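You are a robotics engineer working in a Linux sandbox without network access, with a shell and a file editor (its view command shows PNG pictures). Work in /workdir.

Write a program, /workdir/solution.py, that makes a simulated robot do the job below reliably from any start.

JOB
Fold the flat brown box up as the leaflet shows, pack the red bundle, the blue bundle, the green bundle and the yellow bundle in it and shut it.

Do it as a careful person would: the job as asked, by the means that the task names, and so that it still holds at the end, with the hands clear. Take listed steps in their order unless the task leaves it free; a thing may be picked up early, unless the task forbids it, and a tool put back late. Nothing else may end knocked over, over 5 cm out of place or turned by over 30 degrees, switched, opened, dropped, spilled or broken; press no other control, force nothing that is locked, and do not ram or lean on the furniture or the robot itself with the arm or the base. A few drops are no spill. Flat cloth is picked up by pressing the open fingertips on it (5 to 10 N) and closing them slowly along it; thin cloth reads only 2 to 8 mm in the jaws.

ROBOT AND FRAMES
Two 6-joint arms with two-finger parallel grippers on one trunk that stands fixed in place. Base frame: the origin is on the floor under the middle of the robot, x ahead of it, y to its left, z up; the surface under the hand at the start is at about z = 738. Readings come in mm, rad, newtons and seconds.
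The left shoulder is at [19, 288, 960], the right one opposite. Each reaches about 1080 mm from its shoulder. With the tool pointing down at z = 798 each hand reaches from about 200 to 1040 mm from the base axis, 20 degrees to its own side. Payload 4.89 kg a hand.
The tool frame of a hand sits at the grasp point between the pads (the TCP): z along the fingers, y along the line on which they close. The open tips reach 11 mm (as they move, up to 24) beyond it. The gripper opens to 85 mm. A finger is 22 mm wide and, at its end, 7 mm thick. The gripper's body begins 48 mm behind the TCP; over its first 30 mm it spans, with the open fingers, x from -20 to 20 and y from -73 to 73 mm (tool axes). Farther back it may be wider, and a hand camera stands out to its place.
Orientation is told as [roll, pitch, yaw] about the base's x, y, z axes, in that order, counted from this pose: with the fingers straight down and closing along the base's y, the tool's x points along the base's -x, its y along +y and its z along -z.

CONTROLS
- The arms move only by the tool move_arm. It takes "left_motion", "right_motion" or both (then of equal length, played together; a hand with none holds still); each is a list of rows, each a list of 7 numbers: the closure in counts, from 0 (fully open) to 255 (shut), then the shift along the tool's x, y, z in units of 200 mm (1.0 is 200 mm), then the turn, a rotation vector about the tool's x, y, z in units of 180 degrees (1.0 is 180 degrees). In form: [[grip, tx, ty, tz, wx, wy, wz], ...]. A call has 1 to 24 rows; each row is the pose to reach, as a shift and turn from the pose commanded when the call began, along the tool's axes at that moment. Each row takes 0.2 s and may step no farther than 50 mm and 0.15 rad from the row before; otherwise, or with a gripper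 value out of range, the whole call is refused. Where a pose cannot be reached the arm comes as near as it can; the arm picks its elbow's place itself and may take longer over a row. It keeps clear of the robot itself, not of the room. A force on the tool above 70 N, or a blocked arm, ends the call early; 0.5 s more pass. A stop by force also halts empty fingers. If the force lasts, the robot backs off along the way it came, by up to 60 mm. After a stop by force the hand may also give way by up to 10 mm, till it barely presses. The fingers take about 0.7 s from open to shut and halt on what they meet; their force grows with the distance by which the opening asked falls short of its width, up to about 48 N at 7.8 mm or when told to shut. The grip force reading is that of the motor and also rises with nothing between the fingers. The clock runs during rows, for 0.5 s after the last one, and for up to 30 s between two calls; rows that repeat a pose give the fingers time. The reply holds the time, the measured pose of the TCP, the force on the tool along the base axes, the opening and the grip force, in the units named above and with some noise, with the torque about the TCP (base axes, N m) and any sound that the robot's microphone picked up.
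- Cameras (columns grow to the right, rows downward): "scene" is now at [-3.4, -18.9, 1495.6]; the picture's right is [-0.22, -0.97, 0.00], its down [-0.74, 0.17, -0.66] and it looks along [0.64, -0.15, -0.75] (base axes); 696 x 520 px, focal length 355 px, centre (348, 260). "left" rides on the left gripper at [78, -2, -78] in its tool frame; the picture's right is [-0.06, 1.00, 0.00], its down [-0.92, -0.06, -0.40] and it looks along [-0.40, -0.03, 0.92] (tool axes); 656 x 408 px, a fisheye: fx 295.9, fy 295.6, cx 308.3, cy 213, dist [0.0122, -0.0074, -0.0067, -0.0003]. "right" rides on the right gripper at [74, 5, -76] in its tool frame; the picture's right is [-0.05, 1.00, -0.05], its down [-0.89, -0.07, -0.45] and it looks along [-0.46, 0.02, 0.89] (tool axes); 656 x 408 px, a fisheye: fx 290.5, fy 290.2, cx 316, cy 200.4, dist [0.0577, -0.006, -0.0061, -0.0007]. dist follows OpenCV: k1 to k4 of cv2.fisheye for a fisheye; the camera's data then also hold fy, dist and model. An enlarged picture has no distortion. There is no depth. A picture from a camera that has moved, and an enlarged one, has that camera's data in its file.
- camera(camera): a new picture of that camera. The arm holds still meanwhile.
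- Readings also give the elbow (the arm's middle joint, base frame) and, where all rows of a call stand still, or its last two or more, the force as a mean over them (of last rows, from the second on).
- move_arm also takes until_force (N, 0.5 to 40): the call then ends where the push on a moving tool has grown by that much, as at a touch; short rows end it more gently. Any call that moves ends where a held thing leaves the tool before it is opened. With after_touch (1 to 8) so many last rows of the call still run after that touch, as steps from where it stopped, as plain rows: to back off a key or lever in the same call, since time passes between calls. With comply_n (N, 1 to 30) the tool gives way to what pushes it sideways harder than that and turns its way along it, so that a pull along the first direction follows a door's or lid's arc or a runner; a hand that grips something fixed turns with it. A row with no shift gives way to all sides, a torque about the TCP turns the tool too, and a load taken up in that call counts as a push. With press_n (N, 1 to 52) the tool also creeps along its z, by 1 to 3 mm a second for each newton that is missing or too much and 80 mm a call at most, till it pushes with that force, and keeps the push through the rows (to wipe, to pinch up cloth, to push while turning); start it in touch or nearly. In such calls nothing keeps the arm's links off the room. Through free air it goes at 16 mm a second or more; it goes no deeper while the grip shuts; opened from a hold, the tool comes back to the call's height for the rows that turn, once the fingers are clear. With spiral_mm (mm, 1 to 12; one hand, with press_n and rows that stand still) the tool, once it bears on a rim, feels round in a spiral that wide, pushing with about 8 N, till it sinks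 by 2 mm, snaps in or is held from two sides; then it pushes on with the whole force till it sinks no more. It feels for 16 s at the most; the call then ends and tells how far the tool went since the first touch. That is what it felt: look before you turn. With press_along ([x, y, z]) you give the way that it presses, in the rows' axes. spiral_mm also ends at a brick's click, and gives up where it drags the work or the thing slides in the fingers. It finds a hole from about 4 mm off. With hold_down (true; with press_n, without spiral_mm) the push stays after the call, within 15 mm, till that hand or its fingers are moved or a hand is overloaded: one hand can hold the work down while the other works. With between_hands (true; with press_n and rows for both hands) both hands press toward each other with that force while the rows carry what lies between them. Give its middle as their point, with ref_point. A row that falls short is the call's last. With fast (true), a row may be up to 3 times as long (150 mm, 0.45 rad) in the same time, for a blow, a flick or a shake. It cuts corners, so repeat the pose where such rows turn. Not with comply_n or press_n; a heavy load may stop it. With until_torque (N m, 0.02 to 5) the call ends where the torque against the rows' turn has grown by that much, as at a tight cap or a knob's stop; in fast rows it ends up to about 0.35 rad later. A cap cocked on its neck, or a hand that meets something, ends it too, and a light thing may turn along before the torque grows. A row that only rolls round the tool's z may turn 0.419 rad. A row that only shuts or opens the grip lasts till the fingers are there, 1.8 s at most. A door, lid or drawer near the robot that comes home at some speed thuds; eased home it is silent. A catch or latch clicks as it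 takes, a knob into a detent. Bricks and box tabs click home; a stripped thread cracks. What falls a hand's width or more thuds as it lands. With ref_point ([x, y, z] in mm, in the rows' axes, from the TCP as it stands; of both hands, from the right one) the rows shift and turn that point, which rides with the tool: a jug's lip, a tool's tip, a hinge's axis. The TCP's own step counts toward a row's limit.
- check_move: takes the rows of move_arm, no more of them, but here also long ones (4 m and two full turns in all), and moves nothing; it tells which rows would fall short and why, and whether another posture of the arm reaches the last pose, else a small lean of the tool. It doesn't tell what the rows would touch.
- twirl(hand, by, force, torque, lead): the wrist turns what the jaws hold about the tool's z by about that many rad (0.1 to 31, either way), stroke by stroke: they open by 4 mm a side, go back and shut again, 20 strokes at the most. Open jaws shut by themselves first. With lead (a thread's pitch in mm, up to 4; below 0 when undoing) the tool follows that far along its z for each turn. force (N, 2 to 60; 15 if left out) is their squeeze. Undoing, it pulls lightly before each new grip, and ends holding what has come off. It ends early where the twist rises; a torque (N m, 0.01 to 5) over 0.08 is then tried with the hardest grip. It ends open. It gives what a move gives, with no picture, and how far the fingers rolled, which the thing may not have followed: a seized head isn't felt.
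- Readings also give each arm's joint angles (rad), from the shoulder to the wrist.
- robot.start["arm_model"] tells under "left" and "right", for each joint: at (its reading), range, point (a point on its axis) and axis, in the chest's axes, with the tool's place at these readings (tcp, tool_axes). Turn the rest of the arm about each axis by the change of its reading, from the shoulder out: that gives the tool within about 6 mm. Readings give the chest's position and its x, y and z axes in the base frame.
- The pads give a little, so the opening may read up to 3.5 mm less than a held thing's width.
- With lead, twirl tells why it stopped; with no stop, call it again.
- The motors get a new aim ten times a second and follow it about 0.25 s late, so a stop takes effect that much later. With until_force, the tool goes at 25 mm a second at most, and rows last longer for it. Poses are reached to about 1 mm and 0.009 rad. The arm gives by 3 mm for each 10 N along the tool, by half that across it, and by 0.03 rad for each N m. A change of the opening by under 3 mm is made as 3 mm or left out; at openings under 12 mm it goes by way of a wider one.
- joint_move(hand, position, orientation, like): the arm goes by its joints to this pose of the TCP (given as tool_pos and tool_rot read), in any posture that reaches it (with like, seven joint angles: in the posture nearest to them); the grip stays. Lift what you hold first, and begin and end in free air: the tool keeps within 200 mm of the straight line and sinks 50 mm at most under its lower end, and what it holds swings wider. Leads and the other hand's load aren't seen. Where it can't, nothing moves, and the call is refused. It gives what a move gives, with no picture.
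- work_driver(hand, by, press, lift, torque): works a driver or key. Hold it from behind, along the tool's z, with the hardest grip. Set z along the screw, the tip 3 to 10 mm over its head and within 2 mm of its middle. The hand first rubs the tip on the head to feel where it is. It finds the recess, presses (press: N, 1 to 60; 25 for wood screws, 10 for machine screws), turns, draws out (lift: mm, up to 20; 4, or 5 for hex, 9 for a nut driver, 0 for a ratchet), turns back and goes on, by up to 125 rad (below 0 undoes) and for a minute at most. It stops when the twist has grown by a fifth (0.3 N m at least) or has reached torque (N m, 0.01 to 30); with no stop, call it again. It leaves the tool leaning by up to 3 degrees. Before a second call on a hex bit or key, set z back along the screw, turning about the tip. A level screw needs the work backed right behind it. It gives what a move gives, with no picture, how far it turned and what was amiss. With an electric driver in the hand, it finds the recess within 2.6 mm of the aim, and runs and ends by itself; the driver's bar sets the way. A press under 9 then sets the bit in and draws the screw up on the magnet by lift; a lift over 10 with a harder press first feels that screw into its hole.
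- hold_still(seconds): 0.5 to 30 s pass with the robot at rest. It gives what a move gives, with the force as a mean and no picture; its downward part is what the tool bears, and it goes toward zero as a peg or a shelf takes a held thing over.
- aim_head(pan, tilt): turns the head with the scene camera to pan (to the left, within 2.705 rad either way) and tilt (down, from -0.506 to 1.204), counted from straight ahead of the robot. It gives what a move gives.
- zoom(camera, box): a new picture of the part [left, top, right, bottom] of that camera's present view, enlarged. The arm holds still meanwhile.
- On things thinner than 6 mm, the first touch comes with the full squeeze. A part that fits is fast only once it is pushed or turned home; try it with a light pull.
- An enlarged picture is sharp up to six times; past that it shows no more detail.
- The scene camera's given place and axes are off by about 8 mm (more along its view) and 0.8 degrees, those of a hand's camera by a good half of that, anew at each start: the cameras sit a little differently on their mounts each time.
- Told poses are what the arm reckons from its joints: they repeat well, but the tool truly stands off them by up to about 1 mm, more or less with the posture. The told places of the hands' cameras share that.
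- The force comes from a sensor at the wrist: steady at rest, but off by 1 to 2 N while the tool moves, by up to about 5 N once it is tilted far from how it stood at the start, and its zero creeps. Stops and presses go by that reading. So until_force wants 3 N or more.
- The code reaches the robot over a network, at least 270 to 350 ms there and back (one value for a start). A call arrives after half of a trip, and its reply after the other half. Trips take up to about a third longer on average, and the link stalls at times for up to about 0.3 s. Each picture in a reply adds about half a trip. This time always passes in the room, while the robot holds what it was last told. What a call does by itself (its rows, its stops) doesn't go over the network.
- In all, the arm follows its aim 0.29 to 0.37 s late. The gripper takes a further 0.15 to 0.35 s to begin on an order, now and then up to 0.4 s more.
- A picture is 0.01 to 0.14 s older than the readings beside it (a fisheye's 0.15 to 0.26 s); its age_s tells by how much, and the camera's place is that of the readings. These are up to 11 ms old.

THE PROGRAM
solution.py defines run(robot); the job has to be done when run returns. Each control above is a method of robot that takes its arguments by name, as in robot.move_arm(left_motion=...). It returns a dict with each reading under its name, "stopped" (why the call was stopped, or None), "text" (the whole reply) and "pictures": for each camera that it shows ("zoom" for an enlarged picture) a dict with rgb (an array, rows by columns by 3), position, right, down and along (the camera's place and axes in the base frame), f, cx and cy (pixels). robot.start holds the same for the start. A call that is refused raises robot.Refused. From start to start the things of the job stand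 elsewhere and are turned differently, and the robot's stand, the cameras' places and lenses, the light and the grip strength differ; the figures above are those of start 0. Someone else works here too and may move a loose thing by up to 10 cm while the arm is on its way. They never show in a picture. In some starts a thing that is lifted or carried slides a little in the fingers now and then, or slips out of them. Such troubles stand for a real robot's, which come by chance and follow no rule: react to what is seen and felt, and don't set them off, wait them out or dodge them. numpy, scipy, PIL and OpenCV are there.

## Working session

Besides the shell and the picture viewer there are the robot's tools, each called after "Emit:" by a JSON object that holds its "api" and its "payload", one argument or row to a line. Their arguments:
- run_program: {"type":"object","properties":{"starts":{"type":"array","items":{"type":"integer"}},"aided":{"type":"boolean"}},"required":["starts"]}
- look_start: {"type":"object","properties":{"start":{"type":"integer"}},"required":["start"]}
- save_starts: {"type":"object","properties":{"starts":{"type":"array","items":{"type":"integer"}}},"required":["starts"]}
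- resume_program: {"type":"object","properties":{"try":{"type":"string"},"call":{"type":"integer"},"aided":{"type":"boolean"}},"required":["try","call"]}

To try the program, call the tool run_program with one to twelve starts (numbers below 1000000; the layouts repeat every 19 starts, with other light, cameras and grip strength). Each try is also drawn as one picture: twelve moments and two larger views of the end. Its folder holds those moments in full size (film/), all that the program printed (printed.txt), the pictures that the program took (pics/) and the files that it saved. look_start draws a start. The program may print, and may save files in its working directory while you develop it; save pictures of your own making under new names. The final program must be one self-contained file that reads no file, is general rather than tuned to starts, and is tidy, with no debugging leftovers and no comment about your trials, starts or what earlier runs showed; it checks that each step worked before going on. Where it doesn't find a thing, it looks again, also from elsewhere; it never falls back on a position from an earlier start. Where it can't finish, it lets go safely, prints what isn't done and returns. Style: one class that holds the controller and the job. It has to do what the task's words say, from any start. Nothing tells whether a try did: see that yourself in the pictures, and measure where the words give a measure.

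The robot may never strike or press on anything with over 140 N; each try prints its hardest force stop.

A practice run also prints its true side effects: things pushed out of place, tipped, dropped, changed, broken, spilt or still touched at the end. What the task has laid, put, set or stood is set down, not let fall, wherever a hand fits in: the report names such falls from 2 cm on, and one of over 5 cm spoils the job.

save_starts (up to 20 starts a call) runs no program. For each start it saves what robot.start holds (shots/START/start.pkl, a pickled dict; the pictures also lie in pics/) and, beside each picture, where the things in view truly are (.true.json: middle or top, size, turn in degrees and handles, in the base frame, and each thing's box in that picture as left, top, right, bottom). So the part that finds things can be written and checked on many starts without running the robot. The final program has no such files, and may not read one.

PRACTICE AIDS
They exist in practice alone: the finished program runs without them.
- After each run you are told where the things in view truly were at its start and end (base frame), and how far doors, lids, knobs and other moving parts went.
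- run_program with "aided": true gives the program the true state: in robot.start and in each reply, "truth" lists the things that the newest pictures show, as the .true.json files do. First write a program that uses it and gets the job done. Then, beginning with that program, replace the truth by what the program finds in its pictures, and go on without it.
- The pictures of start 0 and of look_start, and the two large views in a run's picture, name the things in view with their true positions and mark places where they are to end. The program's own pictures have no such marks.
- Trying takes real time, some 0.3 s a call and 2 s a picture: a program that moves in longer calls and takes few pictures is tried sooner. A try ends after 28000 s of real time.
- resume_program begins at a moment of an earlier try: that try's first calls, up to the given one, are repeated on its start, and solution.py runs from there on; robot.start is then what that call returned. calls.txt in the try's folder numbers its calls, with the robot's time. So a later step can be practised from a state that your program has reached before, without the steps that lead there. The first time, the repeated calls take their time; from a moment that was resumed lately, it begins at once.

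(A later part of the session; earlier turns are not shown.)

View /workdir/tmp/m0.png

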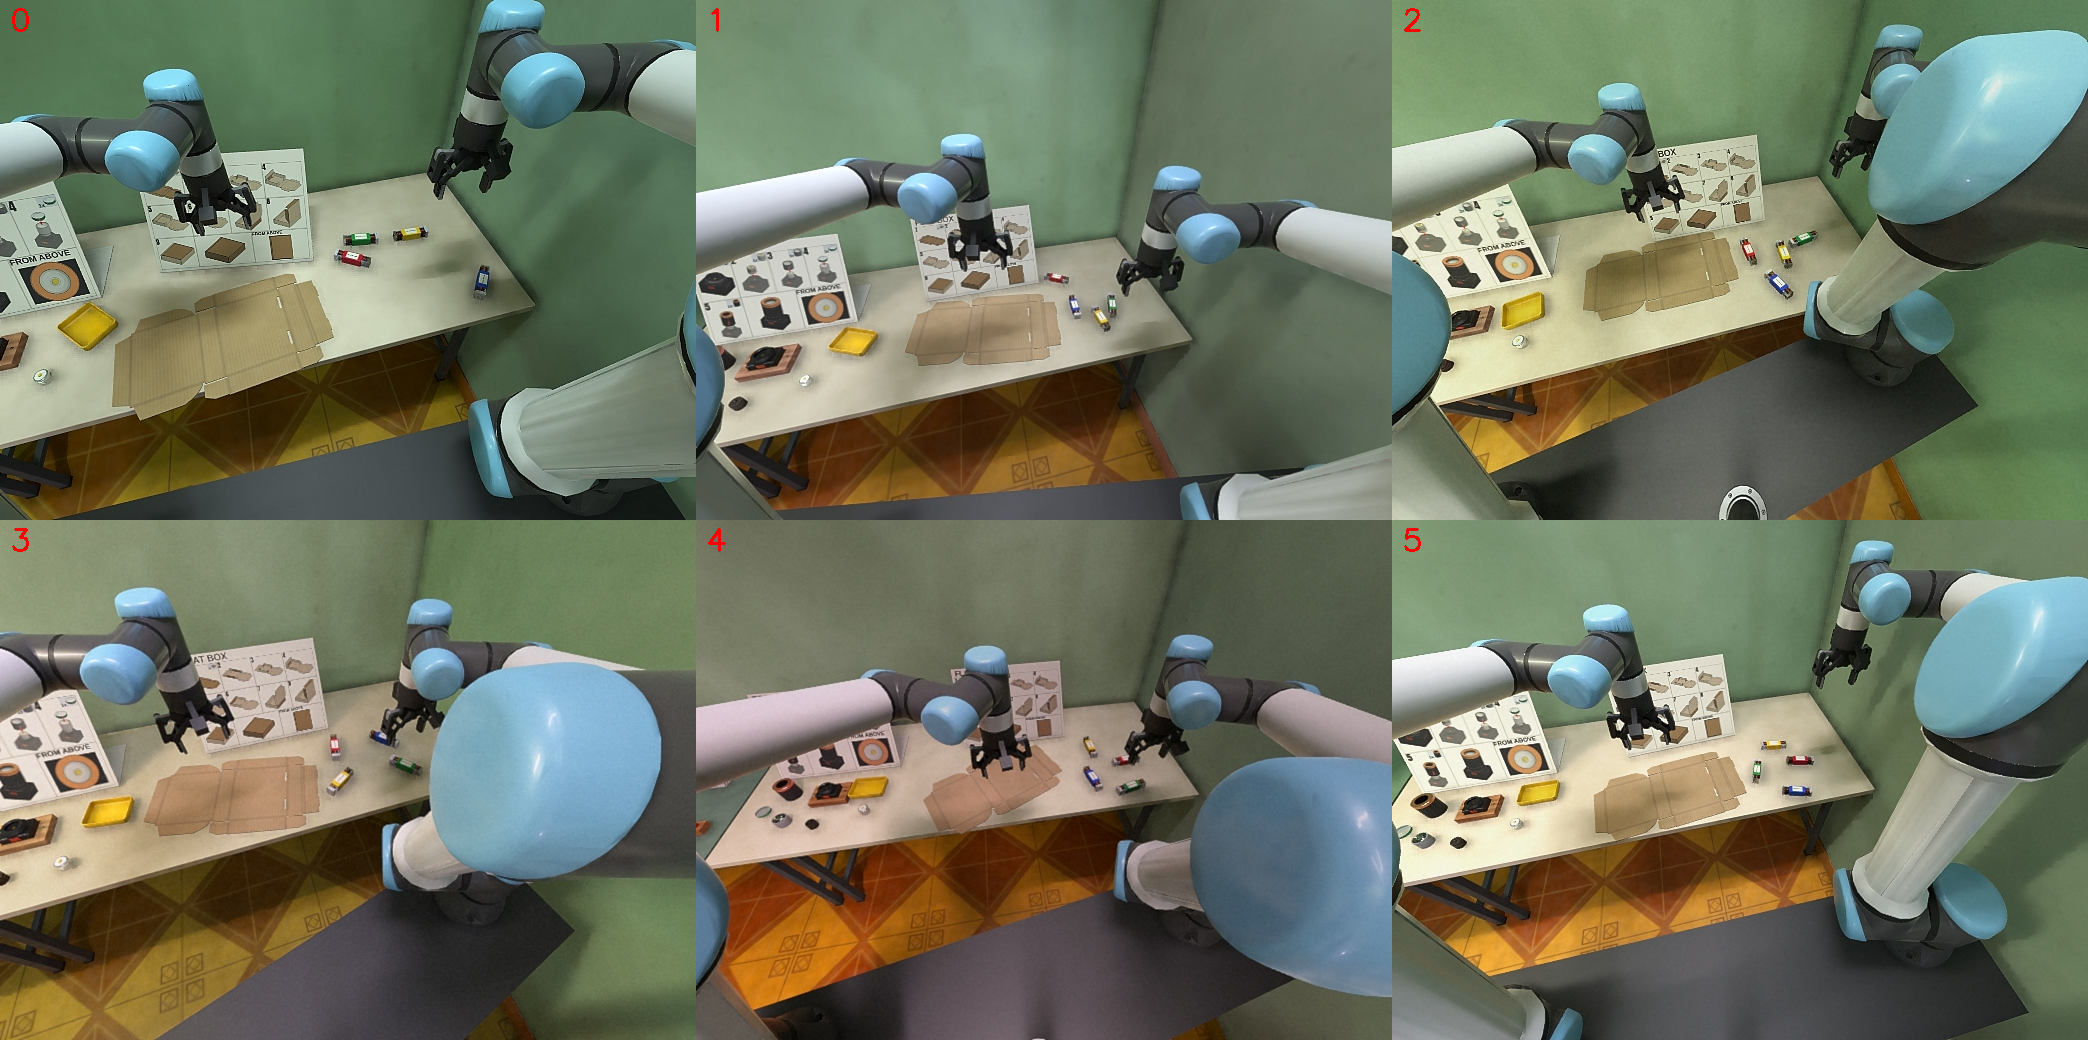

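View /workdir/tmp/m1.png

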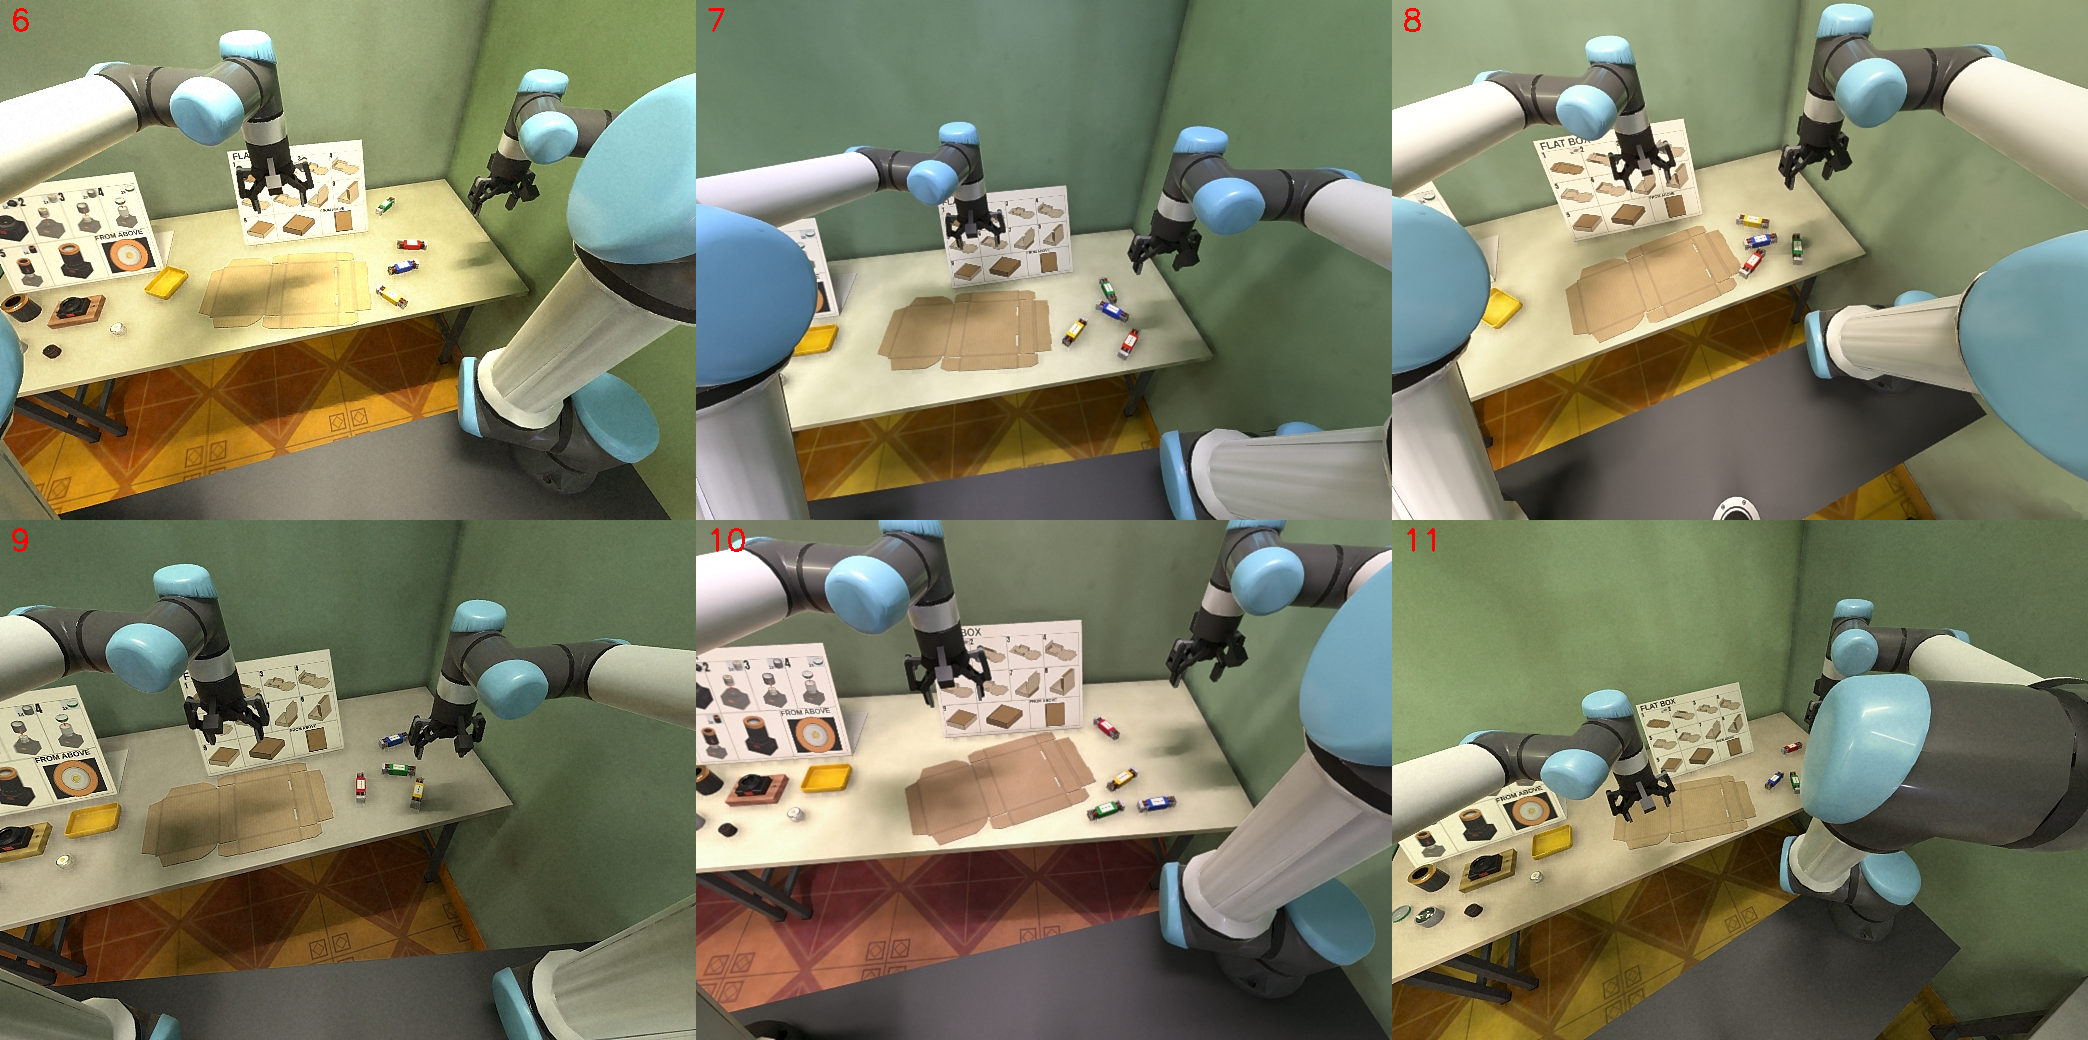

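View /workdir/tmp/m2.png

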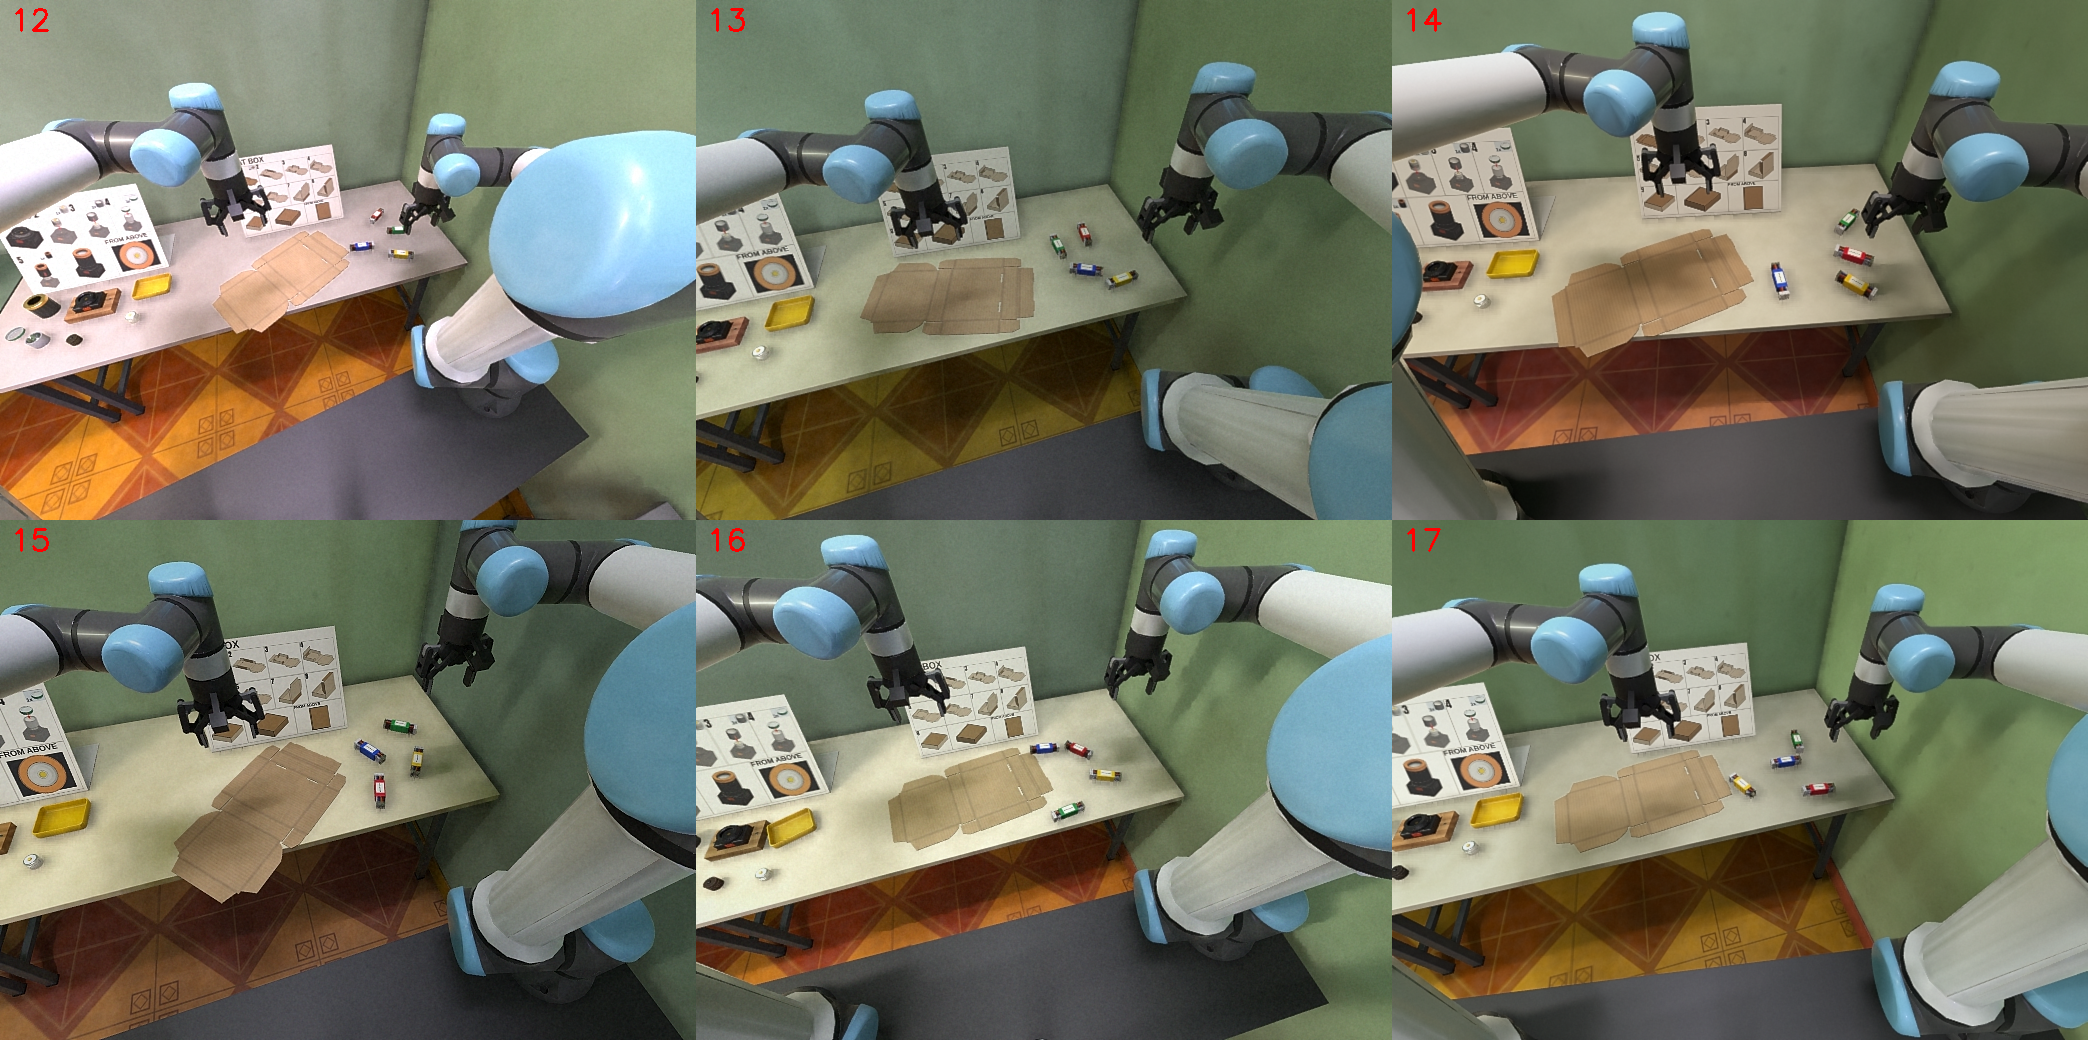

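```bash
cd /workdir; python3 -c "
import json,glob,pickle
for i in range(19):
    T={}
    for f in glob.glob(f'shots/{i}/pics/*.true.json'):
        for t in json.load(open(f))['things']: T[t['name']]=t
    d=pickle.load(open(f'shots/{i}/start.pkl','rb'))
    print('==',i,d['left_tool_pos'],d['right_tool_pos'],d['head pan, tilt'],d['chest position'])
    for n,t in T.items():
        if 'moves' not in t: print('   ',n,t.get('centre',t.get('top')),t['size'],t['yaw'],t.get('foot_top_z'))
"; python3 -c "import scipy,cv2,numpy,PIL;print(scipy.__version__,cv2.__version__,numpy.__version__)"; python3 -c "import mujoco"; python3 -c "import matplotlib"; which gcc g++
```

```text
== 0 [583.8, 117.6, 986.2] [497.0, -351.4, 1067.2] [-0.225, 0.855] [-0.0, -0.0, 959.9]
    flat brown box [481.0, 111.0, 740.0] [193.0, 163.0, 3.0] 9.0 [738.0, 741.0]
    red bundle [639.0, -168.0, 751.0] [27.0, 101.0, 26.0] -31.0 [738.0, 764.0]
    flat brown box inside [481.0, 112.0, 741.0] [166.0, 126.0] 9.0 None
    blue bundle [487.0, -483.0, 751.0] [27.0, 101.0, 26.0] 57.0 [738.0, 764.0]
    green bundle [707.0, -208.0, 751.0] [27.0, 101.0, 26.0] 173.0 [738.0, 764.0]
    yellow bundle [696.0, -357.0, 751.0] [27.0, 101.0, 26.0] 179.0 [738.0, 764.0]
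    leaflet [783.0, 136.0, 871.0] [420.0, 193.0, 265.0] -97.0 [738.0, 1004.0]
== 1 [550.2, 108.3, 1063.9] [485.2, -280.3, 1015.5] [-0.058, 0.674] [-0.1, 0.0, 960.3]
    flat brown box [622.0, 84.0, 739.0] [193.0, 163.0, 3.0] 1.0 [738.0, 741.0]
    red bundle [831.0, -104.0, 750.0] [26.0, 96.0, 24.0] -21.0 [738.0, 762.0]
    flat brown box inside [622.0, 86.0, 741.0] [166.0, 126.0] 1.0 None
    blue bundle [681.0, -154.0, 750.0] [26.0, 96.0, 24.0] 95.0 [738.0, 762.0]
    green bundle [676.0, -286.0, 750.0] [26.0, 96.0, 24.0] -99.0 [738.0, 762.0]
    yellow bundle [621.0, -234.0, 750.0] [26.0, 96.0, 24.0] -74.0 [738.0, 762.0]
== 2 [559.6, -30.8, 979.4] [461.9, -545.7, 1033.7] [-0.396, 0.942] [0.0, 0.1, 959.9]
    flat brown box [549.0, -45.0, 732.0] [193.0, 163.0, 3.0] -7.0 [730.0, 733.0]
    red bundle [520.0, -274.0, 744.0] [29.0, 108.0, 27.0] -94.0 [730.0, 758.0]
    flat brown box inside [549.0, -43.0, 733.0] [166.0, 126.0] -7.0 None
    blue bundle [361.0, -310.0, 744.0] [29.0, 108.0, 27.0] -75.0 [730.0, 758.0]
    green bundle [495.0, -478.0, 744.0] [29.0, 108.0, 27.0] 2.0 [730.0, 758.0]
    yellow bundle [461.0, -381.0, 744.0] [29.0, 108.0, 27.0] -100.0 [730.0, 758.0]
== 3 [590.9, -61.5, 1011.1] [401.2, -488.1, 977.3] [-0.564, 0.873] [-0.1, 0.2, 960.1]
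    flat brown box [614.0, -146.0, 747.0] [193.0, 163.0, 3.0] -26.0 [745.0, 748.0]
    red bundle [651.0, -430.0, 759.0] [28.0, 106.0, 27.0] 64.0 [745.0, 772.0]
    flat brown box inside [615.0, -145.0, 748.0] [166.0, 126.0] -26.0 None
    blue bundle [597.0, -596.0, 759.0] [28.0, 106.0, 27.0] 118.0 [745.0, 772.0]
    green bundle [459.0, -579.0, 759.0] [28.0, 106.0, 27.0] -62.0 [745.0, 772.0]
    yellow bundle [514.0, -368.0, 759.0] [28.0, 106.0, 27.0] 22.0 [745.0, 772.0]
== 4 [468.1, -75.7, 994.6] [398.2, -453.8, 995.9] [-0.311, 0.84] [0.1, 0.1, 959.9]
    flat brown box [671.0, -118.0, 748.0] [193.0, 163.0, 3.0] 18.0 [746.0, 749.0]
    red bundle [604.0, -561.0, 760.0] [29.0, 108.0, 27.0] -4.0 [746.0, 774.0]
    flat brown box inside [671.0, -117.0, 749.0] [166.0, 126.0] 18.0 None
    blue bundle [557.0, -398.0, 760.0] [29.0, 108.0, 27.0] 94.0 [746.0, 774.0]
    green bundle [478.0, -512.0, 760.0] [29.0, 108.0, 27.0] 4.0 [746.0, 774.0]
    yellow bundle [718.0, -459.0, 760.0] [29.0, 108.0, 27.0] 85.0 [746.0, 774.0]
== 5 [552.1, 96.1, 1016.4] [625.0, -421.8, 1071.6] [-0.216, 0.869] [-0.1, 0.0, 960.2]
    flat brown box [625.0, 21.0, 732.0] [193.0, 163.0, 3.0] 8.0 [730.0, 733.0]
    red bundle [653.0, -384.0, 742.0] [26.0, 97.0, 24.0] 166.0 [730.0, 755.0]
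    flat brown box inside [625.0, 23.0, 733.0] [166.0, 126.0] 8.0 None
    blue bundle [521.0, -325.0, 742.0] [26.0, 97.0, 24.0] 164.0 [730.0, 755.0]
    green bundle [636.0, -217.0, 742.0] [26.0, 97.0, 24.0] -110.0 [730.0, 755.0]
    yellow bundle [752.0, -313.0, 742.0] [26.0, 97.0, 24.0] -8.0 [730.0, 755.0]
== 6 [560.2, 3.1, 1088.6] [527.8, -502.1, 1006.5] [-0.218, 0.824] [-0.1, -0.1, 960.0]
    flat brown box [594.0, -33.0, 751.0] [193.0, 163.0, 3.0] -10.0 [749.0, 752.0]
    red bundle [678.0, -382.0, 762.0] [26.0, 96.0, 24.0] 164.0 [749.0, 774.0]
    flat brown box inside [594.0, -31.0, 752.0] [166.0, 126.0] -10.0 None
    blue bundle [592.0, -321.0, 762.0] [26.0, 96.0, 24.0] -174.0 [749.0, 774.0]
    green bundle [898.0, -362.0, 762.0] [26.0, 96.0, 24.0] 38.0 [749.0, 774.0]
    yellow bundle [494.0, -251.0, 762.0] [26.0, 96.0, 24.0] -54.0 [749.0, 774.0]
== 7 [632.2, 72.4, 1003.6] [449.2, -335.0, 1037.8] [-0.131, 0.744] [0.1, -0.0, 960.1]
    flat brown box [548.0, 67.0, 749.0] [193.0, 163.0, 3.0] -4.0 [747.0, 750.0]
    red bundle [432.0, -320.0, 760.0] [27.0, 102.0, 26.0] 47.0 [747.0, 773.0]
    flat brown box inside [548.0, 69.0, 750.0] [166.0, 126.0] -4.0 None
    blue bundle [548.0, -304.0, 760.0] [27.0, 102.0, 26.0] -43.0 [747.0, 773.0]
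    green bundle [635.0, -316.0, 760.0] [27.0, 102.0, 26.0] -85.0 [747.0, 773.0]
    yellow bundle [490.0, -174.0, 760.0] [27.0, 102.0, 26.0] -134.0 [747.0, 773.0]
    leaflet [826.0, -4.0, 880.0] [420.0, 193.0, 265.0] -86.0 [747.0, 1013.0]
== 8 [616.2, -46.7, 1002.2] [417.3, -374.6, 1062.1] [-0.393, 0.948] [-0.0, 0.1, 960.1]
    flat brown box [517.0, -53.0, 750.0] [193.0, 163.0, 3.0] 4.0 [748.0, 751.0]
    red bundle [446.0, -266.0, 762.0] [29.0, 108.0, 27.0] 33.0 [748.0, 775.0]
    flat brown box inside [517.0, -52.0, 751.0] [166.0, 126.0] 4.0 None
    blue bundle [514.0, -322.0, 762.0] [29.0, 108.0, 27.0] -7.0 [748.0, 775.0]
    green bundle [445.0, -416.0, 762.0] [29.0, 108.0, 27.0] 65.0 [748.0, 775.0]
    yellow bundle [601.0, -334.0, 762.0] [29.0, 108.0, 27.0] -36.0 [748.0, 775.0]
    leaflet [819.0, 10.0, 881.0] [420.0, 193.0, 265.0] -95.0 [748.0, 1013.0]
== 9 [529.6, 183.8, 1046.1] [506.8, -239.0, 996.4] [-0.061, 0.859] [-0.1, 0.1, 960.0]
    flat brown box [584.0, 182.0, 750.0] [193.0, 163.0, 3.0] 10.0 [748.0, 751.0]
    red bundle [619.0, -87.0, 761.0] [26.0, 99.0, 25.0] 84.0 [748.0, 774.0]
    flat brown box inside [584.0, 183.0, 751.0] [166.0, 126.0] 10.0 None
    blue bundle [808.0, -213.0, 761.0] [26.0, 99.0, 25.0] 20.0 [748.0, 774.0]
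    green bundle [677.0, -206.0, 761.0] [26.0, 99.0, 25.0] -11.0 [748.0, 774.0]
    yellow bundle [587.0, -245.0, 761.0] [26.0, 99.0, 25.0] 69.0 [748.0, 774.0]
== 10 [559.6, 33.3, 1063.3] [538.5, -466.5, 1041.0] [-0.225, 0.89] [0.0, -0.1, 960.1]
    flat brown box [593.0, -93.0, 751.0] [193.0, 163.0, 3.0] 9.0 [750.0, 753.0]
    red bundle [713.0, -368.0, 762.0] [25.0, 94.0, 24.0] -67.0 [750.0, 774.0]
    flat brown box inside [593.0, -91.0, 753.0] [166.0, 126.0] 9.0 None
    blue bundle [419.0, -400.0, 762.0] [25.0, 94.0, 24.0] -2.0 [750.0, 774.0]
    green bundle [430.0, -269.0, 762.0] [25.0, 94.0, 24.0] -172.0 [750.0, 774.0]
    yellow bundle [514.0, -344.0, 762.0] [25.0, 94.0, 24.0] -156.0 [750.0, 774.0]
== 11 [470.2, -61.7, 992.7] [421.5, -574.3, 1078.1] [-0.552, 0.792] [0.0, 0.1, 960.1]
    flat brown box [609.0, -252.0, 748.0] [193.0, 163.0, 3.0] -18.0 [746.0, 749.0]
    red bundle [701.0, -728.0, 759.0] [27.0, 100.0, 25.0] -3.0 [746.0, 772.0]
    flat brown box inside [609.0, -250.0, 749.0] [166.0, 126.0] -18.0 None
    blue bundle [574.0, -540.0, 759.0] [27.0, 100.0, 25.0] -161.0 [746.0, 772.0]
    green bundle [522.0, -603.0, 759.0] [27.0, 100.0, 25.0] 64.0 [746.0, 772.0]
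    yellow bundle [495.0, -679.0, 759.0] [27.0, 100.0, 25.0] -146.0 [746.0, 772.0]
== 12 [561.3, 7.3, 1064.7] [458.7, -459.3, 980.5] [-0.408, 0.817] [-0.2, 0.1, 959.9]
    flat brown box [671.0, -123.0, 744.0] [193.0, 163.0, 3.0] 23.0 [742.0, 745.0]
    red bundle [799.0, -511.0, 754.0] [25.0, 95.0, 24.0] 32.0 [742.0, 766.0]
    flat brown box inside [671.0, -121.0, 745.0] [166.0, 126.0] 23.0 None
    blue bundle [654.0, -370.0, 754.0] [25.0, 95.0, 24.0] 166.0 [742.0, 766.0]
    green bundle [678.0, -549.0, 754.0] [25.0, 95.0, 24.0] 160.0 [742.0, 766.0]
    yellow bundle [556.0, -487.0, 754.0] [25.0, 95.0, 24.0] -30.0 [742.0, 766.0]
== 13 [556.8, 66.3, 1018.2] [395.9, -397.1, 1063.0] [-0.257, 0.827] [-0.1, -0.0, 960.1]
    flat brown box [611.0, 20.0, 740.0] [193.0, 163.0, 3.0] -13.0 [738.0, 741.0]
    red bundle [754.0, -375.0, 751.0] [27.0, 102.0, 26.0] -93.0 [738.0, 764.0]
    flat brown box inside [611.0, 22.0, 741.0] [166.0, 126.0] -13.0 None
    blue bundle [598.0, -324.0, 751.0] [27.0, 102.0, 26.0] -25.0 [738.0, 764.0]
    green bundle [722.0, -270.0, 751.0] [27.0, 102.0, 26.0] -86.0 [738.0, 764.0]
    yellow bundle [532.0, -413.0, 751.0] [27.0, 102.0, 26.0] 7.0 [738.0, 764.0]
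== 14 [558.9, 43.8, 1020.6] [433.1, -355.7, 988.1] [-0.115, 0.902] [0.1, 0.1, 960.2]
    flat brown box [554.0, 92.0, 733.0] [193.0, 163.0, 3.0] 18.0 [731.0, 734.0]
    red bundle [566.0, -379.0, 744.0] [27.0, 103.0, 26.0] -30.0 [731.0, 757.0]
    flat brown box inside [553.0, 93.0, 734.0] [166.0, 126.0] 18.0 None
    blue bundle [508.0, -165.0, 744.0] [27.0, 103.0, 26.0] 94.0 [731.0, 757.0]
    green bundle [696.0, -401.0, 744.0] [27.0, 103.0, 26.0] 43.0 [731.0, 757.0]
    yellow bundle [473.0, -354.0, 744.0] [27.0, 103.0, 26.0] 136.0 [731.0, 757.0]
== 15 [559.0, 40.3, 1017.2] [529.2, -406.7, 1069.2] [-0.305, 0.855] [-0.1, -0.0, 959.9]
    flat brown box [629.0, -35.0, 736.0] [193.0, 163.0, 3.0] 43.0 [735.0, 738.0]
    red bundle [545.0, -290.0, 748.0] [28.0, 104.0, 26.0] -108.0 [735.0, 761.0]
    flat brown box inside [627.0, -34.0, 738.0] [166.0, 126.0] 43.0 None
    blue bundle [693.0, -315.0, 748.0] [28.0, 104.0, 26.0] -60.0 [735.0, 761.0]
    green bundle [771.0, -444.0, 748.0] [28.0, 104.0, 26.0] 146.0 [735.0, 761.0]
    yellow bundle [614.0, -430.0, 748.0] [28.0, 104.0, 26.0] -121.0 [735.0, 761.0]
== 16 [547.2, 122.3, 1089.1] [532.7, -368.6, 1076.5] [-0.229, 0.899] [-0.1, -0.0, 959.9]
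    flat brown box [581.0, 7.0, 750.0] [193.0, 163.0, 3.0] 11.0 [749.0, 752.0]
    red bundle [664.0, -305.0, 762.0] [27.0, 102.0, 26.0] 133.0 [749.0, 775.0]
    flat brown box inside [581.0, 8.0, 752.0] [166.0, 126.0] 11.0 None
    blue bundle [697.0, -191.0, 763.0] [27.0, 102.0, 26.0] 176.0 [749.0, 777.0]
    green bundle [429.0, -200.0, 762.0] [27.0, 102.0, 26.0] 10.0 [749.0, 775.0]
    yellow bundle [532.0, -356.0, 762.0] [27.0, 102.0, 26.0] -21.0 [749.0, 775.0]
== 17 [546.5, 124.5, 1057.1] [541.7, -324.5, 1017.5] [-0.113, 0.826] [0.1, 0.0, 960.0]
    flat brown box [668.0, 137.0, 745.0] [193.0, 163.0, 3.0] 16.0 [744.0, 747.0]
    red bundle [610.0, -308.0, 756.0] [26.0, 97.0, 24.0] 2.0 [744.0, 768.0]
    flat brown box inside [667.0, 138.0, 747.0] [166.0, 126.0] 16.0 None
    blue bundle [733.0, -236.0, 756.0] [26.0, 97.0, 24.0] 5.0 [744.0, 768.0]
    green bundle [828.0, -293.0, 756.0] [26.0, 97.0, 24.0] 90.0 [744.0, 768.0]
    yellow bundle [648.0, -87.0, 756.0] [26.0, 97.0, 24.0] -54.0 [744.0, 768.0]
== 18 [620.8, 96.3, 983.0] [522.0, -321.7, 989.3] [-0.127, 0.859] [0.0, 0.1, 960.0]
    flat brown box [570.0, 58.0, 739.0] [193.0, 163.0, 3.0] -8.0 [737.0, 740.0]
    red bundle [562.0, -338.0, 750.0] [28.0, 104.0, 26.0] 172.0 [737.0, 764.0]
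    flat brown box inside [570.0, 60.0, 740.0] [166.0, 126.0] -8.0 None
    blue bundle [701.0, -167.0, 750.0] [28.0, 104.0, 26.0] 105.0 [737.0, 764.0]
    green bundle [730.0, -277.0, 750.0] [28.0, 104.0, 26.0] 10.0 [737.0, 764.0]
    yellow bundle [820.0, -301.0, 750.0] [28.0, 104.0, 26.0] 39.0 [737.0, 764.0]
1.16.1 4.12.0 2.3.5Traceback (most recent call last):
  File "<string>", line 1, in <module>
    import matplotlib
ModuleNotFoundError: No module named 'matplotlib'
which: no gcc in (/usr/local/sbin:/usr/local/bin:/usr/sbin:/usr/bin:/sbin:/bin)
which: no g++ in (/usr/local/sbin:/usr/local/bin:/usr/sbin:/usr/bin:/sbin:/bin)
```

```bash
cd /workdir; python3 -c "import mujoco;print(mujoco.__version__)"; cat > solution.py <<'EOF'
import numpy as np, json, pickle
from scipy.spatial.transform import Rotation as Rot
R0=np.diag([-1.,1,-1])
def run(robot):
    s=robot.start
    print(json.dumps(s.get('truth')))
    r=robot.joint_move(hand='left',position=[450,450,1100],orientation=[0,0,0])
    r=robot.aim_head(pan=0.17,tilt=0.7)
    r=robot.camera(camera='scene')
    p=r['pictures']['scene']
    def px(P):
        d=np.array(P)-p['position']; z=d@p['along']
        return p['cx']+p['f']*(d@p['right'])/z,p['cy']+p['f']*(d@p['down'])/z
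    u,v=px([760,136,871])
    robot.zoom(camera='scene',box=[int(u-100),int(v-75),int(u+100),int(v+75)])
    for du in(-45,45):
        for dv in (-30,30):
            robot.zoom(camera='scene',box=[int(u+du-50),int(v+dv-38),int(u+du+50),int(v+dv+38)])
    u,v=px([470,190,740])
    r=robot.zoom(camera='scene',box=[int(u-140),int(v-105),int(u+140),int(v+105)])
    print(json.dumps(r.get('truth')))
    for du in(-85,0,85):
        for dv in (-35,35):
            r=robot.zoom(camera='scene',box=[int(u+du-58),int(v+dv-44),int(u+du+58),int(v+dv+44)])
            print(json.dumps(r.get('truth')))
    # hand camera to the leaflet
    r=robot.joint_move(hand='left',position=[540,150,960],orientation=[0,-0.7,0])
    print(r['text'])
    r=robot.camera(camera='left')
    for u in (200,310,420):
        for v in (90,170,250):
            robot.zoom(camera='left',box=[u-80,v-50,u+80,v+50])
EOF
```

```text
3.10.0
```

Emit:
{"api": "run_program", "payload": {
  "starts": [0],
  "aided": true
}}

```text
start 0: the program ran to its end; ended at 19 s after 26 calls; force stops 0; side effects: none; picture: runs/002_start0/film.png
truly, at the start (base frame, mm): flat brown box middle [481.0, 111.0, 740.0], turned 9.0 degrees; red bundle middle [639.0, -168.0, 751.0], turned -31.0 degrees; flat brown box inside top [481.0, 112.0, 741.0], turned 9.0 degrees; blue bundle middle [487.0, -483.0, 751.0], turned 57.0 degrees; green bundle middle [707.0, -208.0, 751.0], turned 173.0 degrees; yellow bundle middle [696.0, -357.0, 751.0], turned 179.0 degrees; flat brown box right side middle [598.0, 129.0, 740.0], turned to 0.0 degrees (shut 90.0, open 0.0); leaflet middle [783.0, 136.0, 871.0], turned -97.0 degrees; flat brown box right front ear middle [613.0, 25.0, 740.0], turned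 to -0.0 degrees (shut 90.0, open 0.0); flat brown box right back ear middle [582.0, 230.0, 740.0], turned to 0.0 degrees (shut 90.0, open 0.0); flat brown box front wall middle [497.0, 9.0, 740.0], turned to -0.0 degrees (shut 90.0, open 0.0); flat brown box back wall middle [465.0, 213.0, 740.0], turned to -0.0 degrees (shut 90.0, open 0.0); flat brown box wall top middle [500.0, -16.0, 740.0], turned to -0.0 degrees (shut 90.0, open 0.0); flat brown box inner wall middle [504.0, -40.0, 740.0], turned to 0.0 degrees (shut 90.0, open 0.0); flat brown box right lid wing middle [557.0, 329.0, 740.0], turned to 0.0 degrees (shut 90.0, open 0.0); flat brown box left side middle [364.0, 93.0, 740.0], turned to 0.0 degrees (shut 90.0, open 0.0)
truly, at the end (base frame, mm): flat brown box middle [481.0, 111.0, 740.0], turned 9.0 degrees; red bundle middle [639.0, -168.0, 751.0], turned -31.0 degrees; flat brown box inside top [481.0, 112.0, 741.0], turned 9.0 degrees; blue bundle middle [487.0, -483.0, 751.0], turned 57.0 degrees; green bundle middle [707.0, -208.0, 751.0], turned 173.0 degrees; yellow bundle middle [696.0, -357.0, 751.0], turned 179.0 degrees; flat brown box right side middle [598.0, 129.0, 740.0], turned to 0.0 degrees (shut 90.0, open 0.0); flat brown box right back ear middle [582.0, 230.0, 740.0], turned to 0.0 degrees (shut 90.0, open 0.0); flat brown box back wall middle [465.0, 213.0, 740.0], turned to -0.0 degrees (shut 90.0, open 0.0); flat brown box right front ear middle [613.0, 25.0, 740.0], turned to -0.0 degrees (shut 90.0, open 0.0); flat brown box front wall middle [497.0, 9.0, 740.0], turned to -0.0 degrees (shut 90.0, open 0.0); leaflet middle [783.0, 136.0, 871.0], turned -97.0 degrees; flat brown box wall top middle [500.0, -16.0, 740.0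], turned to -0.0 degrees (shut 90.0, open 0.0); flat brown box right lid wing middle [557.0, 329.0, 740.0], turned to 0.0 degrees (shut 90.0, open 0.0); flat brown box lid middle [450.0, 310.0, 740.0], turned to 0.0 degrees (shut 90.0, open 0.0); flat brown box left side middle [364.0, 93.0, 740.0], turned to 0.0 degrees (shut 90.0, open 0.0)
truly, parts that move: flat brown box right side turns from 90 (shut) to 0 (open) degrees: 0 at the start, 0 to 0 on the way, 0 at the end; flat brown box right front ear turns from 90 (shut) to 0 (open) degrees: -0 at the start, -0 to -0 on the way, -0 at the end; flat brown box right back ear turns from 90 (shut) to 0 (open) degrees: 0 at the start, 0 to 0 on the way, 0 at the end; flat brown box front wall turns from 90 (shut) to 0 (open) degrees: -0 at the start, -0 to -0 on the way, -0 at the end; flat brown box back wall turns from 90 (shut) to 0 (open) degrees: -0 at the start, -0 to -0 on the way, -0 at the end; flat brown box wall top turns from 90 (shut) to 0 (open) degrees: -0 at the start, -0 to -0 on the way, -0 at the end; flat brown box inner wall turns from 90 (shut) to 0 (open) degrees: 0 at the start, 0 to 0 on the way, 0 at the end; flat brown box right lid wing turns from 90 (shut) to 0 (open) degrees: 0 at the start, 0 to 0 on the way, 0 at the end
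size": [27.0, 101.0, 26.0], "yaw": 179.0, "tilt": 0, "foot_top_z": [738.0, 764.0]}, {"name": "flat brown box lid flap", "centre": [436.0, 402.0, 740.0], "handles": [[435.0, 412.0, 740.0]], "moves": "turns", "axis": [0.99, 0.15, 0.0], "pivot": [439.0, 385.0, 740.0], "now": 0.0, "shut_open": [90.0, 0.0]}, {"name": "new module", "centre": [452.0, 561.0, 752.0], "size": [28.0, 28.0, 27.0], "yaw": -87.0, "tilt": 0, "foot_top_z": [738.0, 766.0]}, {"name": "yellow tray", "centre": [569.0, 500.0, 749.0], "size": [112.0, 88.0, 21.0], "yaw": -133.0, "tilt": 0, "foot_top_z": [738.0, 759.0]}, {"name": "flat brown box lid", "centre": [450.0, 310.0, 740.0], "moves": "turns", "axis": [0.99, 0.15, 0.0], "pivot": [462.0, 234.0, 740.0], "now": 0.0, "shut_open": [90.0, 0.0]}, {"name": "flat brown box right lid wing", "centre": [557.0, 329.0, 740.0], "handles": [[566.0, 340.0, 740.0]], "moves": "turns", "axis": [0.15, -0.99, 0.0], "pivot": [541.0, 324.0, 740.0], "now": 0.0, "shut_open": [90.0, 0.0]}, {"name": "flat brown box left lid wing", "centre": [343.0, 296.0, 740.0], "handles": [[331.0, 304.0, 740.0]], "moves": "turns", "axis": [-0.15, 0.99, 0.0], "pivot": [359.0, 296.0, 740.0], "now": 0.0, "shut_open": [90.0, 0.0]}, {"name": "torch case", "centre": [534.0, 696.0, 767.0], "size": [66.0, 54.0, 46.0], "yaw": -87.0, "tilt": 0, "foot_top_z": [744.0, 790.0]}, {"name": "flat brown box back wall", "centre": [465.0, 213.0, 740.0], "moves": "turns", "axis": [0.99, 0.15, 0.0], "pivot": [468.0, 191.0, 740.0], "now": -0.0, "shut_open": [90.0, 0.0]}, {"name": "flat brown box right back ear", "centre": [582.0, 230.0, 740.0], "handles": [[575.0, 247.0, 740.0]], "moves": "turns", "axis": [0.99, 0.15, 0.0], "pivot": [586.0, 206.0, 740.0], "now": 0.0, "shut_open": [90.0, 0.0]}]
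time_s: 13.6
left_tool_pos: [539.5, 150.4, 959.6]
left_tool_rot: [0.0, -0.698, 0.003]
left_force: [0.8, -0.4, -1.7]
left_ft_torque: [0.13, -0.07, 0.02]
left_gripper_width: 85.3
left_grasp_force: 0.0
left_joint angles: [0.372, 0.154, 0.0, 2.276, 3.093, 1.808, 0.293]
left_elbow: [118.0, 389.9, 1380.1]
right_tool_pos: [496.9, -351.5, 1067.2]
right_tool_rot: [0.0, 0.0, 0.0]
right_force: [0.1, 0.3, 0.4]
right_ft_torque: [-0.04, 0.02, 0.0]
right_gripper_width: 85.3
right_grasp_force: 0.1
right_joint angles: [-0.152, -0.152, 0.0, 1.904, 1.752, 1.571, -0.152]
right_elbow: [-2.0, -403.0, 1380.0]
chest position: [-0.1, -0.0, 959.9]
chest axes: [[1.0, 0.0, 0.0], [0.0, 1.0, 0.0], [0.0, 0.0, 1.0]]
head pan, tilt: [0.169, 0.7]
```

```bash
cd /workdir; ls runs runs/002_start0 runs/002_start0/pics runs/002_start0/film; cat runs/002_start0/calls.txt; python3 -c "
import json
T={}
for l in open('runs/002_start0/printed.txt'):
    if l.startswith('['):
        for t in json.loads(l): T[t['name']]=t
for t in T.values(): print(t)
"
```

```text
runs:
002_start0

runs/002_start0:
calls.txt
film
film.png
pics
printed.txt
solution.py

runs/002_start0/film:
00_0s.png
01_0s.png
02_4s.png
03_4s.png
04_4s.png
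05_9s.png
06_9s.png
07_14s.png
08_14s.png
09_14s.png
10_19s.png
11_19s.png

runs/002_start0/pics:
000_left.json
000_left.png
000_right.json
000_right.png
000_scene.json
000_scene.png
003_scene.json
003_scene.png
004_zoom.json
004_zoom.png
005_zoom.json
005_zoom.png
006_zoom.json
006_zoom.png
007_zoom.json
007_zoom.png
008_zoom.json
008_zoom.png
009_zoom.json
009_zoom.png
010_zoom.json
010_zoom.png
011_zoom.json
011_zoom.png
012_zoom.json
012_zoom.png
014_zoom.json
014_zoom.png
015_zoom.json
015_zoom.png
016_zoom.json
016_zoom.png
018_left.json
018_left.png
019_zoom.json
019_zoom.png
021_zoom.json
021_zoom.png
022_zoom.json
022_zoom.png
023_zoom.json
023_zoom.png
024_zoom.json
024_zoom.png
025_zoom.json
025_zoom.png
026_zoom.json
026_zoom.png
027_zoom.json
027_zoom.png
028_zoom.json
028_zoom.png
1 2.0 s joint_move
2 3.6 s aim_head
3 4.0 s camera
4 4.5 s zoom
5 5.0 s zoom
6 5.6 s zoom
7 6.1 s zoom
8 6.7 s zoom
9 7.2 s zoom
10 7.8 s zoom
11 8.5 s zoom
12 9.0 s zoom
13 9.6 s zoom
14 10.1 s zoom
15 10.7 s zoom
16 13.6 s joint_move
17 14.0 s camera
18 14.5 s zoom
19 15.0 s zoom
20 15.6 s zoom
21 16.1 s zoom
22 16.6 s zoom
23 17.2 s zoom
24 17.7 s zoom
25 18.3 s zoom
26 18.8 s zoom
{'name': 'flat brown box', 'centre': [481.0, 111.0, 740.0], 'size': [193.0, 163.0, 3.0], 'yaw': 9.0, 'tilt': 0, 'foot_top_z': [738.0, 741.0]}
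{'name': 'red bundle', 'centre': [639.0, -168.0, 751.0], 'size': [27.0, 101.0, 26.0], 'yaw': -31.0, 'tilt': 0, 'foot_top_z': [738.0, 764.0]}
{'name': 'flat brown box inside', 'top': [481.0, 112.0, 741.0], 'size': [166.0, 126.0], 'yaw': 9.0}
{'name': 'blue bundle', 'centre': [487.0, -483.0, 751.0], 'size': [27.0, 101.0, 26.0], 'yaw': 57.0, 'tilt': 0, 'foot_top_z': [738.0, 764.0]}
{'name': 'green bundle', 'centre': [707.0, -208.0, 751.0], 'size': [27.0, 101.0, 26.0], 'yaw': 173.0, 'tilt': 0, 'foot_top_z': [738.0, 764.0]}
{'name': 'yellow bundle', 'centre': [696.0, -357.0, 751.0], 'size': [27.0, 101.0, 26.0], 'yaw': 179.0, 'tilt': 0, 'foot_top_z': [738.0, 764.0]}
{'name': 'flat brown box right side', 'centre': [598.0, 129.0, 740.0], 'moves': 'turns', 'axis': [0.15, -0.99, 0.0], 'pivot': [576.0, 125.0, 740.0], 'now': 0.0, 'shut_open': [90.0, 0.0]}
{'name': 'leaflet', 'centre': [783.0, 136.0, 871.0], 'size': [420.0, 193.0, 265.0], 'yaw': -97.0, 'tilt': 0, 'foot_top_z': [738.0, 1004.0]}
{'name': 'flat brown box right front ear', 'centre': [613.0, 25.0, 740.0], 'handles': [[612.0, 3.0, 740.0]], 'moves': 'turns', 'axis': [-0.99, -0.15, 0.0], 'pivot': [610.0, 51.0, 740.0], 'now': -0.0, 'shut_open': [90.0, 0.0]}
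{'name': 'flat brown box right back ear', 'centre': [582.0, 230.0, 740.0], 'handles': [[575.0, 247.0, 740.0]], 'moves': 'turns', 'axis': [0.99, 0.15, 0.0], 'pivot': [586.0, 206.0, 740.0], 'now': 0.0, 'shut_open': [90.0, 0.0]}
{'name': 'flat brown box front wall', 'centre': [497.0, 9.0, 740.0], 'moves': 'turns', 'axis': [-0.99, -0.15, 0.0], 'pivot': [493.0, 30.0, 740.0], 'now': -0.0, 'shut_open': [90.0, 0.0]}
{'name': 'flat brown box back wall', 'centre': [465.0, 213.0, 740.0], 'moves': 'turns', 'axis': [0.99, 0.15, 0.0], 'pivot': [468.0, 191.0, 740.0], 'now': -0.0, 'shut_open': [90.0, 0.0]}
{'name': 'flat brown box wall top', 'centre': [500.0, -16.0, 740.0], 'moves': 'turns', 'axis': [-0.99, -0.15, 0.0], 'pivot': [500.0, -12.0, 740.0], 'now': -0.0, 'shut_open': [90.0, 0.0]}
{'name': 'flat brown box inner wall', 'centre': [504.0, -40.0, 740.0], 'handles': [[506.0, -53.0, 740.0]], 'moves': 'turns', 'axis': [-0.99, -0.15, 0.0], 'pivot': [501.0, -19.0, 740.0], 'now': 0.0, 'shut_open': [90.0, 0.0]}
{'name': 'flat brown box right lid wing', 'centre': [557.0, 329.0, 740.0], 'handles': [[566.0, 340.0, 740.0]], 'moves': 'turns', 'axis': [0.15, -0.99, 0.0], 'pivot': [541.0, 324.0, 740.0], 'now': 0.0, 'shut_open': [90.0, 0.0]}
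{'name': 'flat brown box left side', 'centre': [364.0, 93.0, 740.0], 'moves': 'turns', 'axis': [-0.15, 0.99, 0.0], 'pivot': [385.0, 96.0, 740.0], 'now': 0.0, 'shut_open': [90.0, 0.0]}
{'name': 'flat brown box lid flap', 'centre': [436.0, 402.0, 740.0], 'handles': [[435.0, 412.0, 740.0]], 'moves': 'turns', 'axis': [0.99, 0.15, 0.0], 'pivot': [439.0, 385.0, 740.0], 'now': 0.0, 'shut_open': [90.0, 0.0]}
{'name': 'new module', 'centre': [452.0, 561.0, 752.0], 'size': [28.0, 28.0, 27.0], 'yaw': -87.0, 'tilt': 0, 'foot_top_z': [738.0, 766.0]}
{'name': 'yellow tray', 'centre': [569.0, 500.0, 749.0], 'size': [112.0, 88.0, 21.0], 'yaw': -133.0, 'tilt': 0, 'foot_top_z': [738.0, 759.0]}
{'name': 'flat brown box lid', 'centre': [450.0, 310.0, 740.0], 'moves': 'turns', 'axis': [0.99, 0.15, 0.0], 'pivot': [462.0, 234.0, 740.0], 'now': 0.0, 'shut_open': [90.0, 0.0]}
{'name': 'flat brown box left lid wing', 'centre': [343.0, 296.0, 740.0], 'handles': [[331.0, 304.0, 740.0]], 'moves': 'turns', 'axis': [-0.15, 0.99, 0.0], 'pivot': [359.0, 296.0, 740.0], 'now': 0.0, 'shut_open': [90.0, 0.0]}
{'name': 'torch case', 'centre': [534.0, 696.0, 767.0], 'size': [66.0, 54.0, 46.0], 'yaw': -87.0, 'tilt': 0, 'foot_top_z': [744.0, 790.0]}
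```

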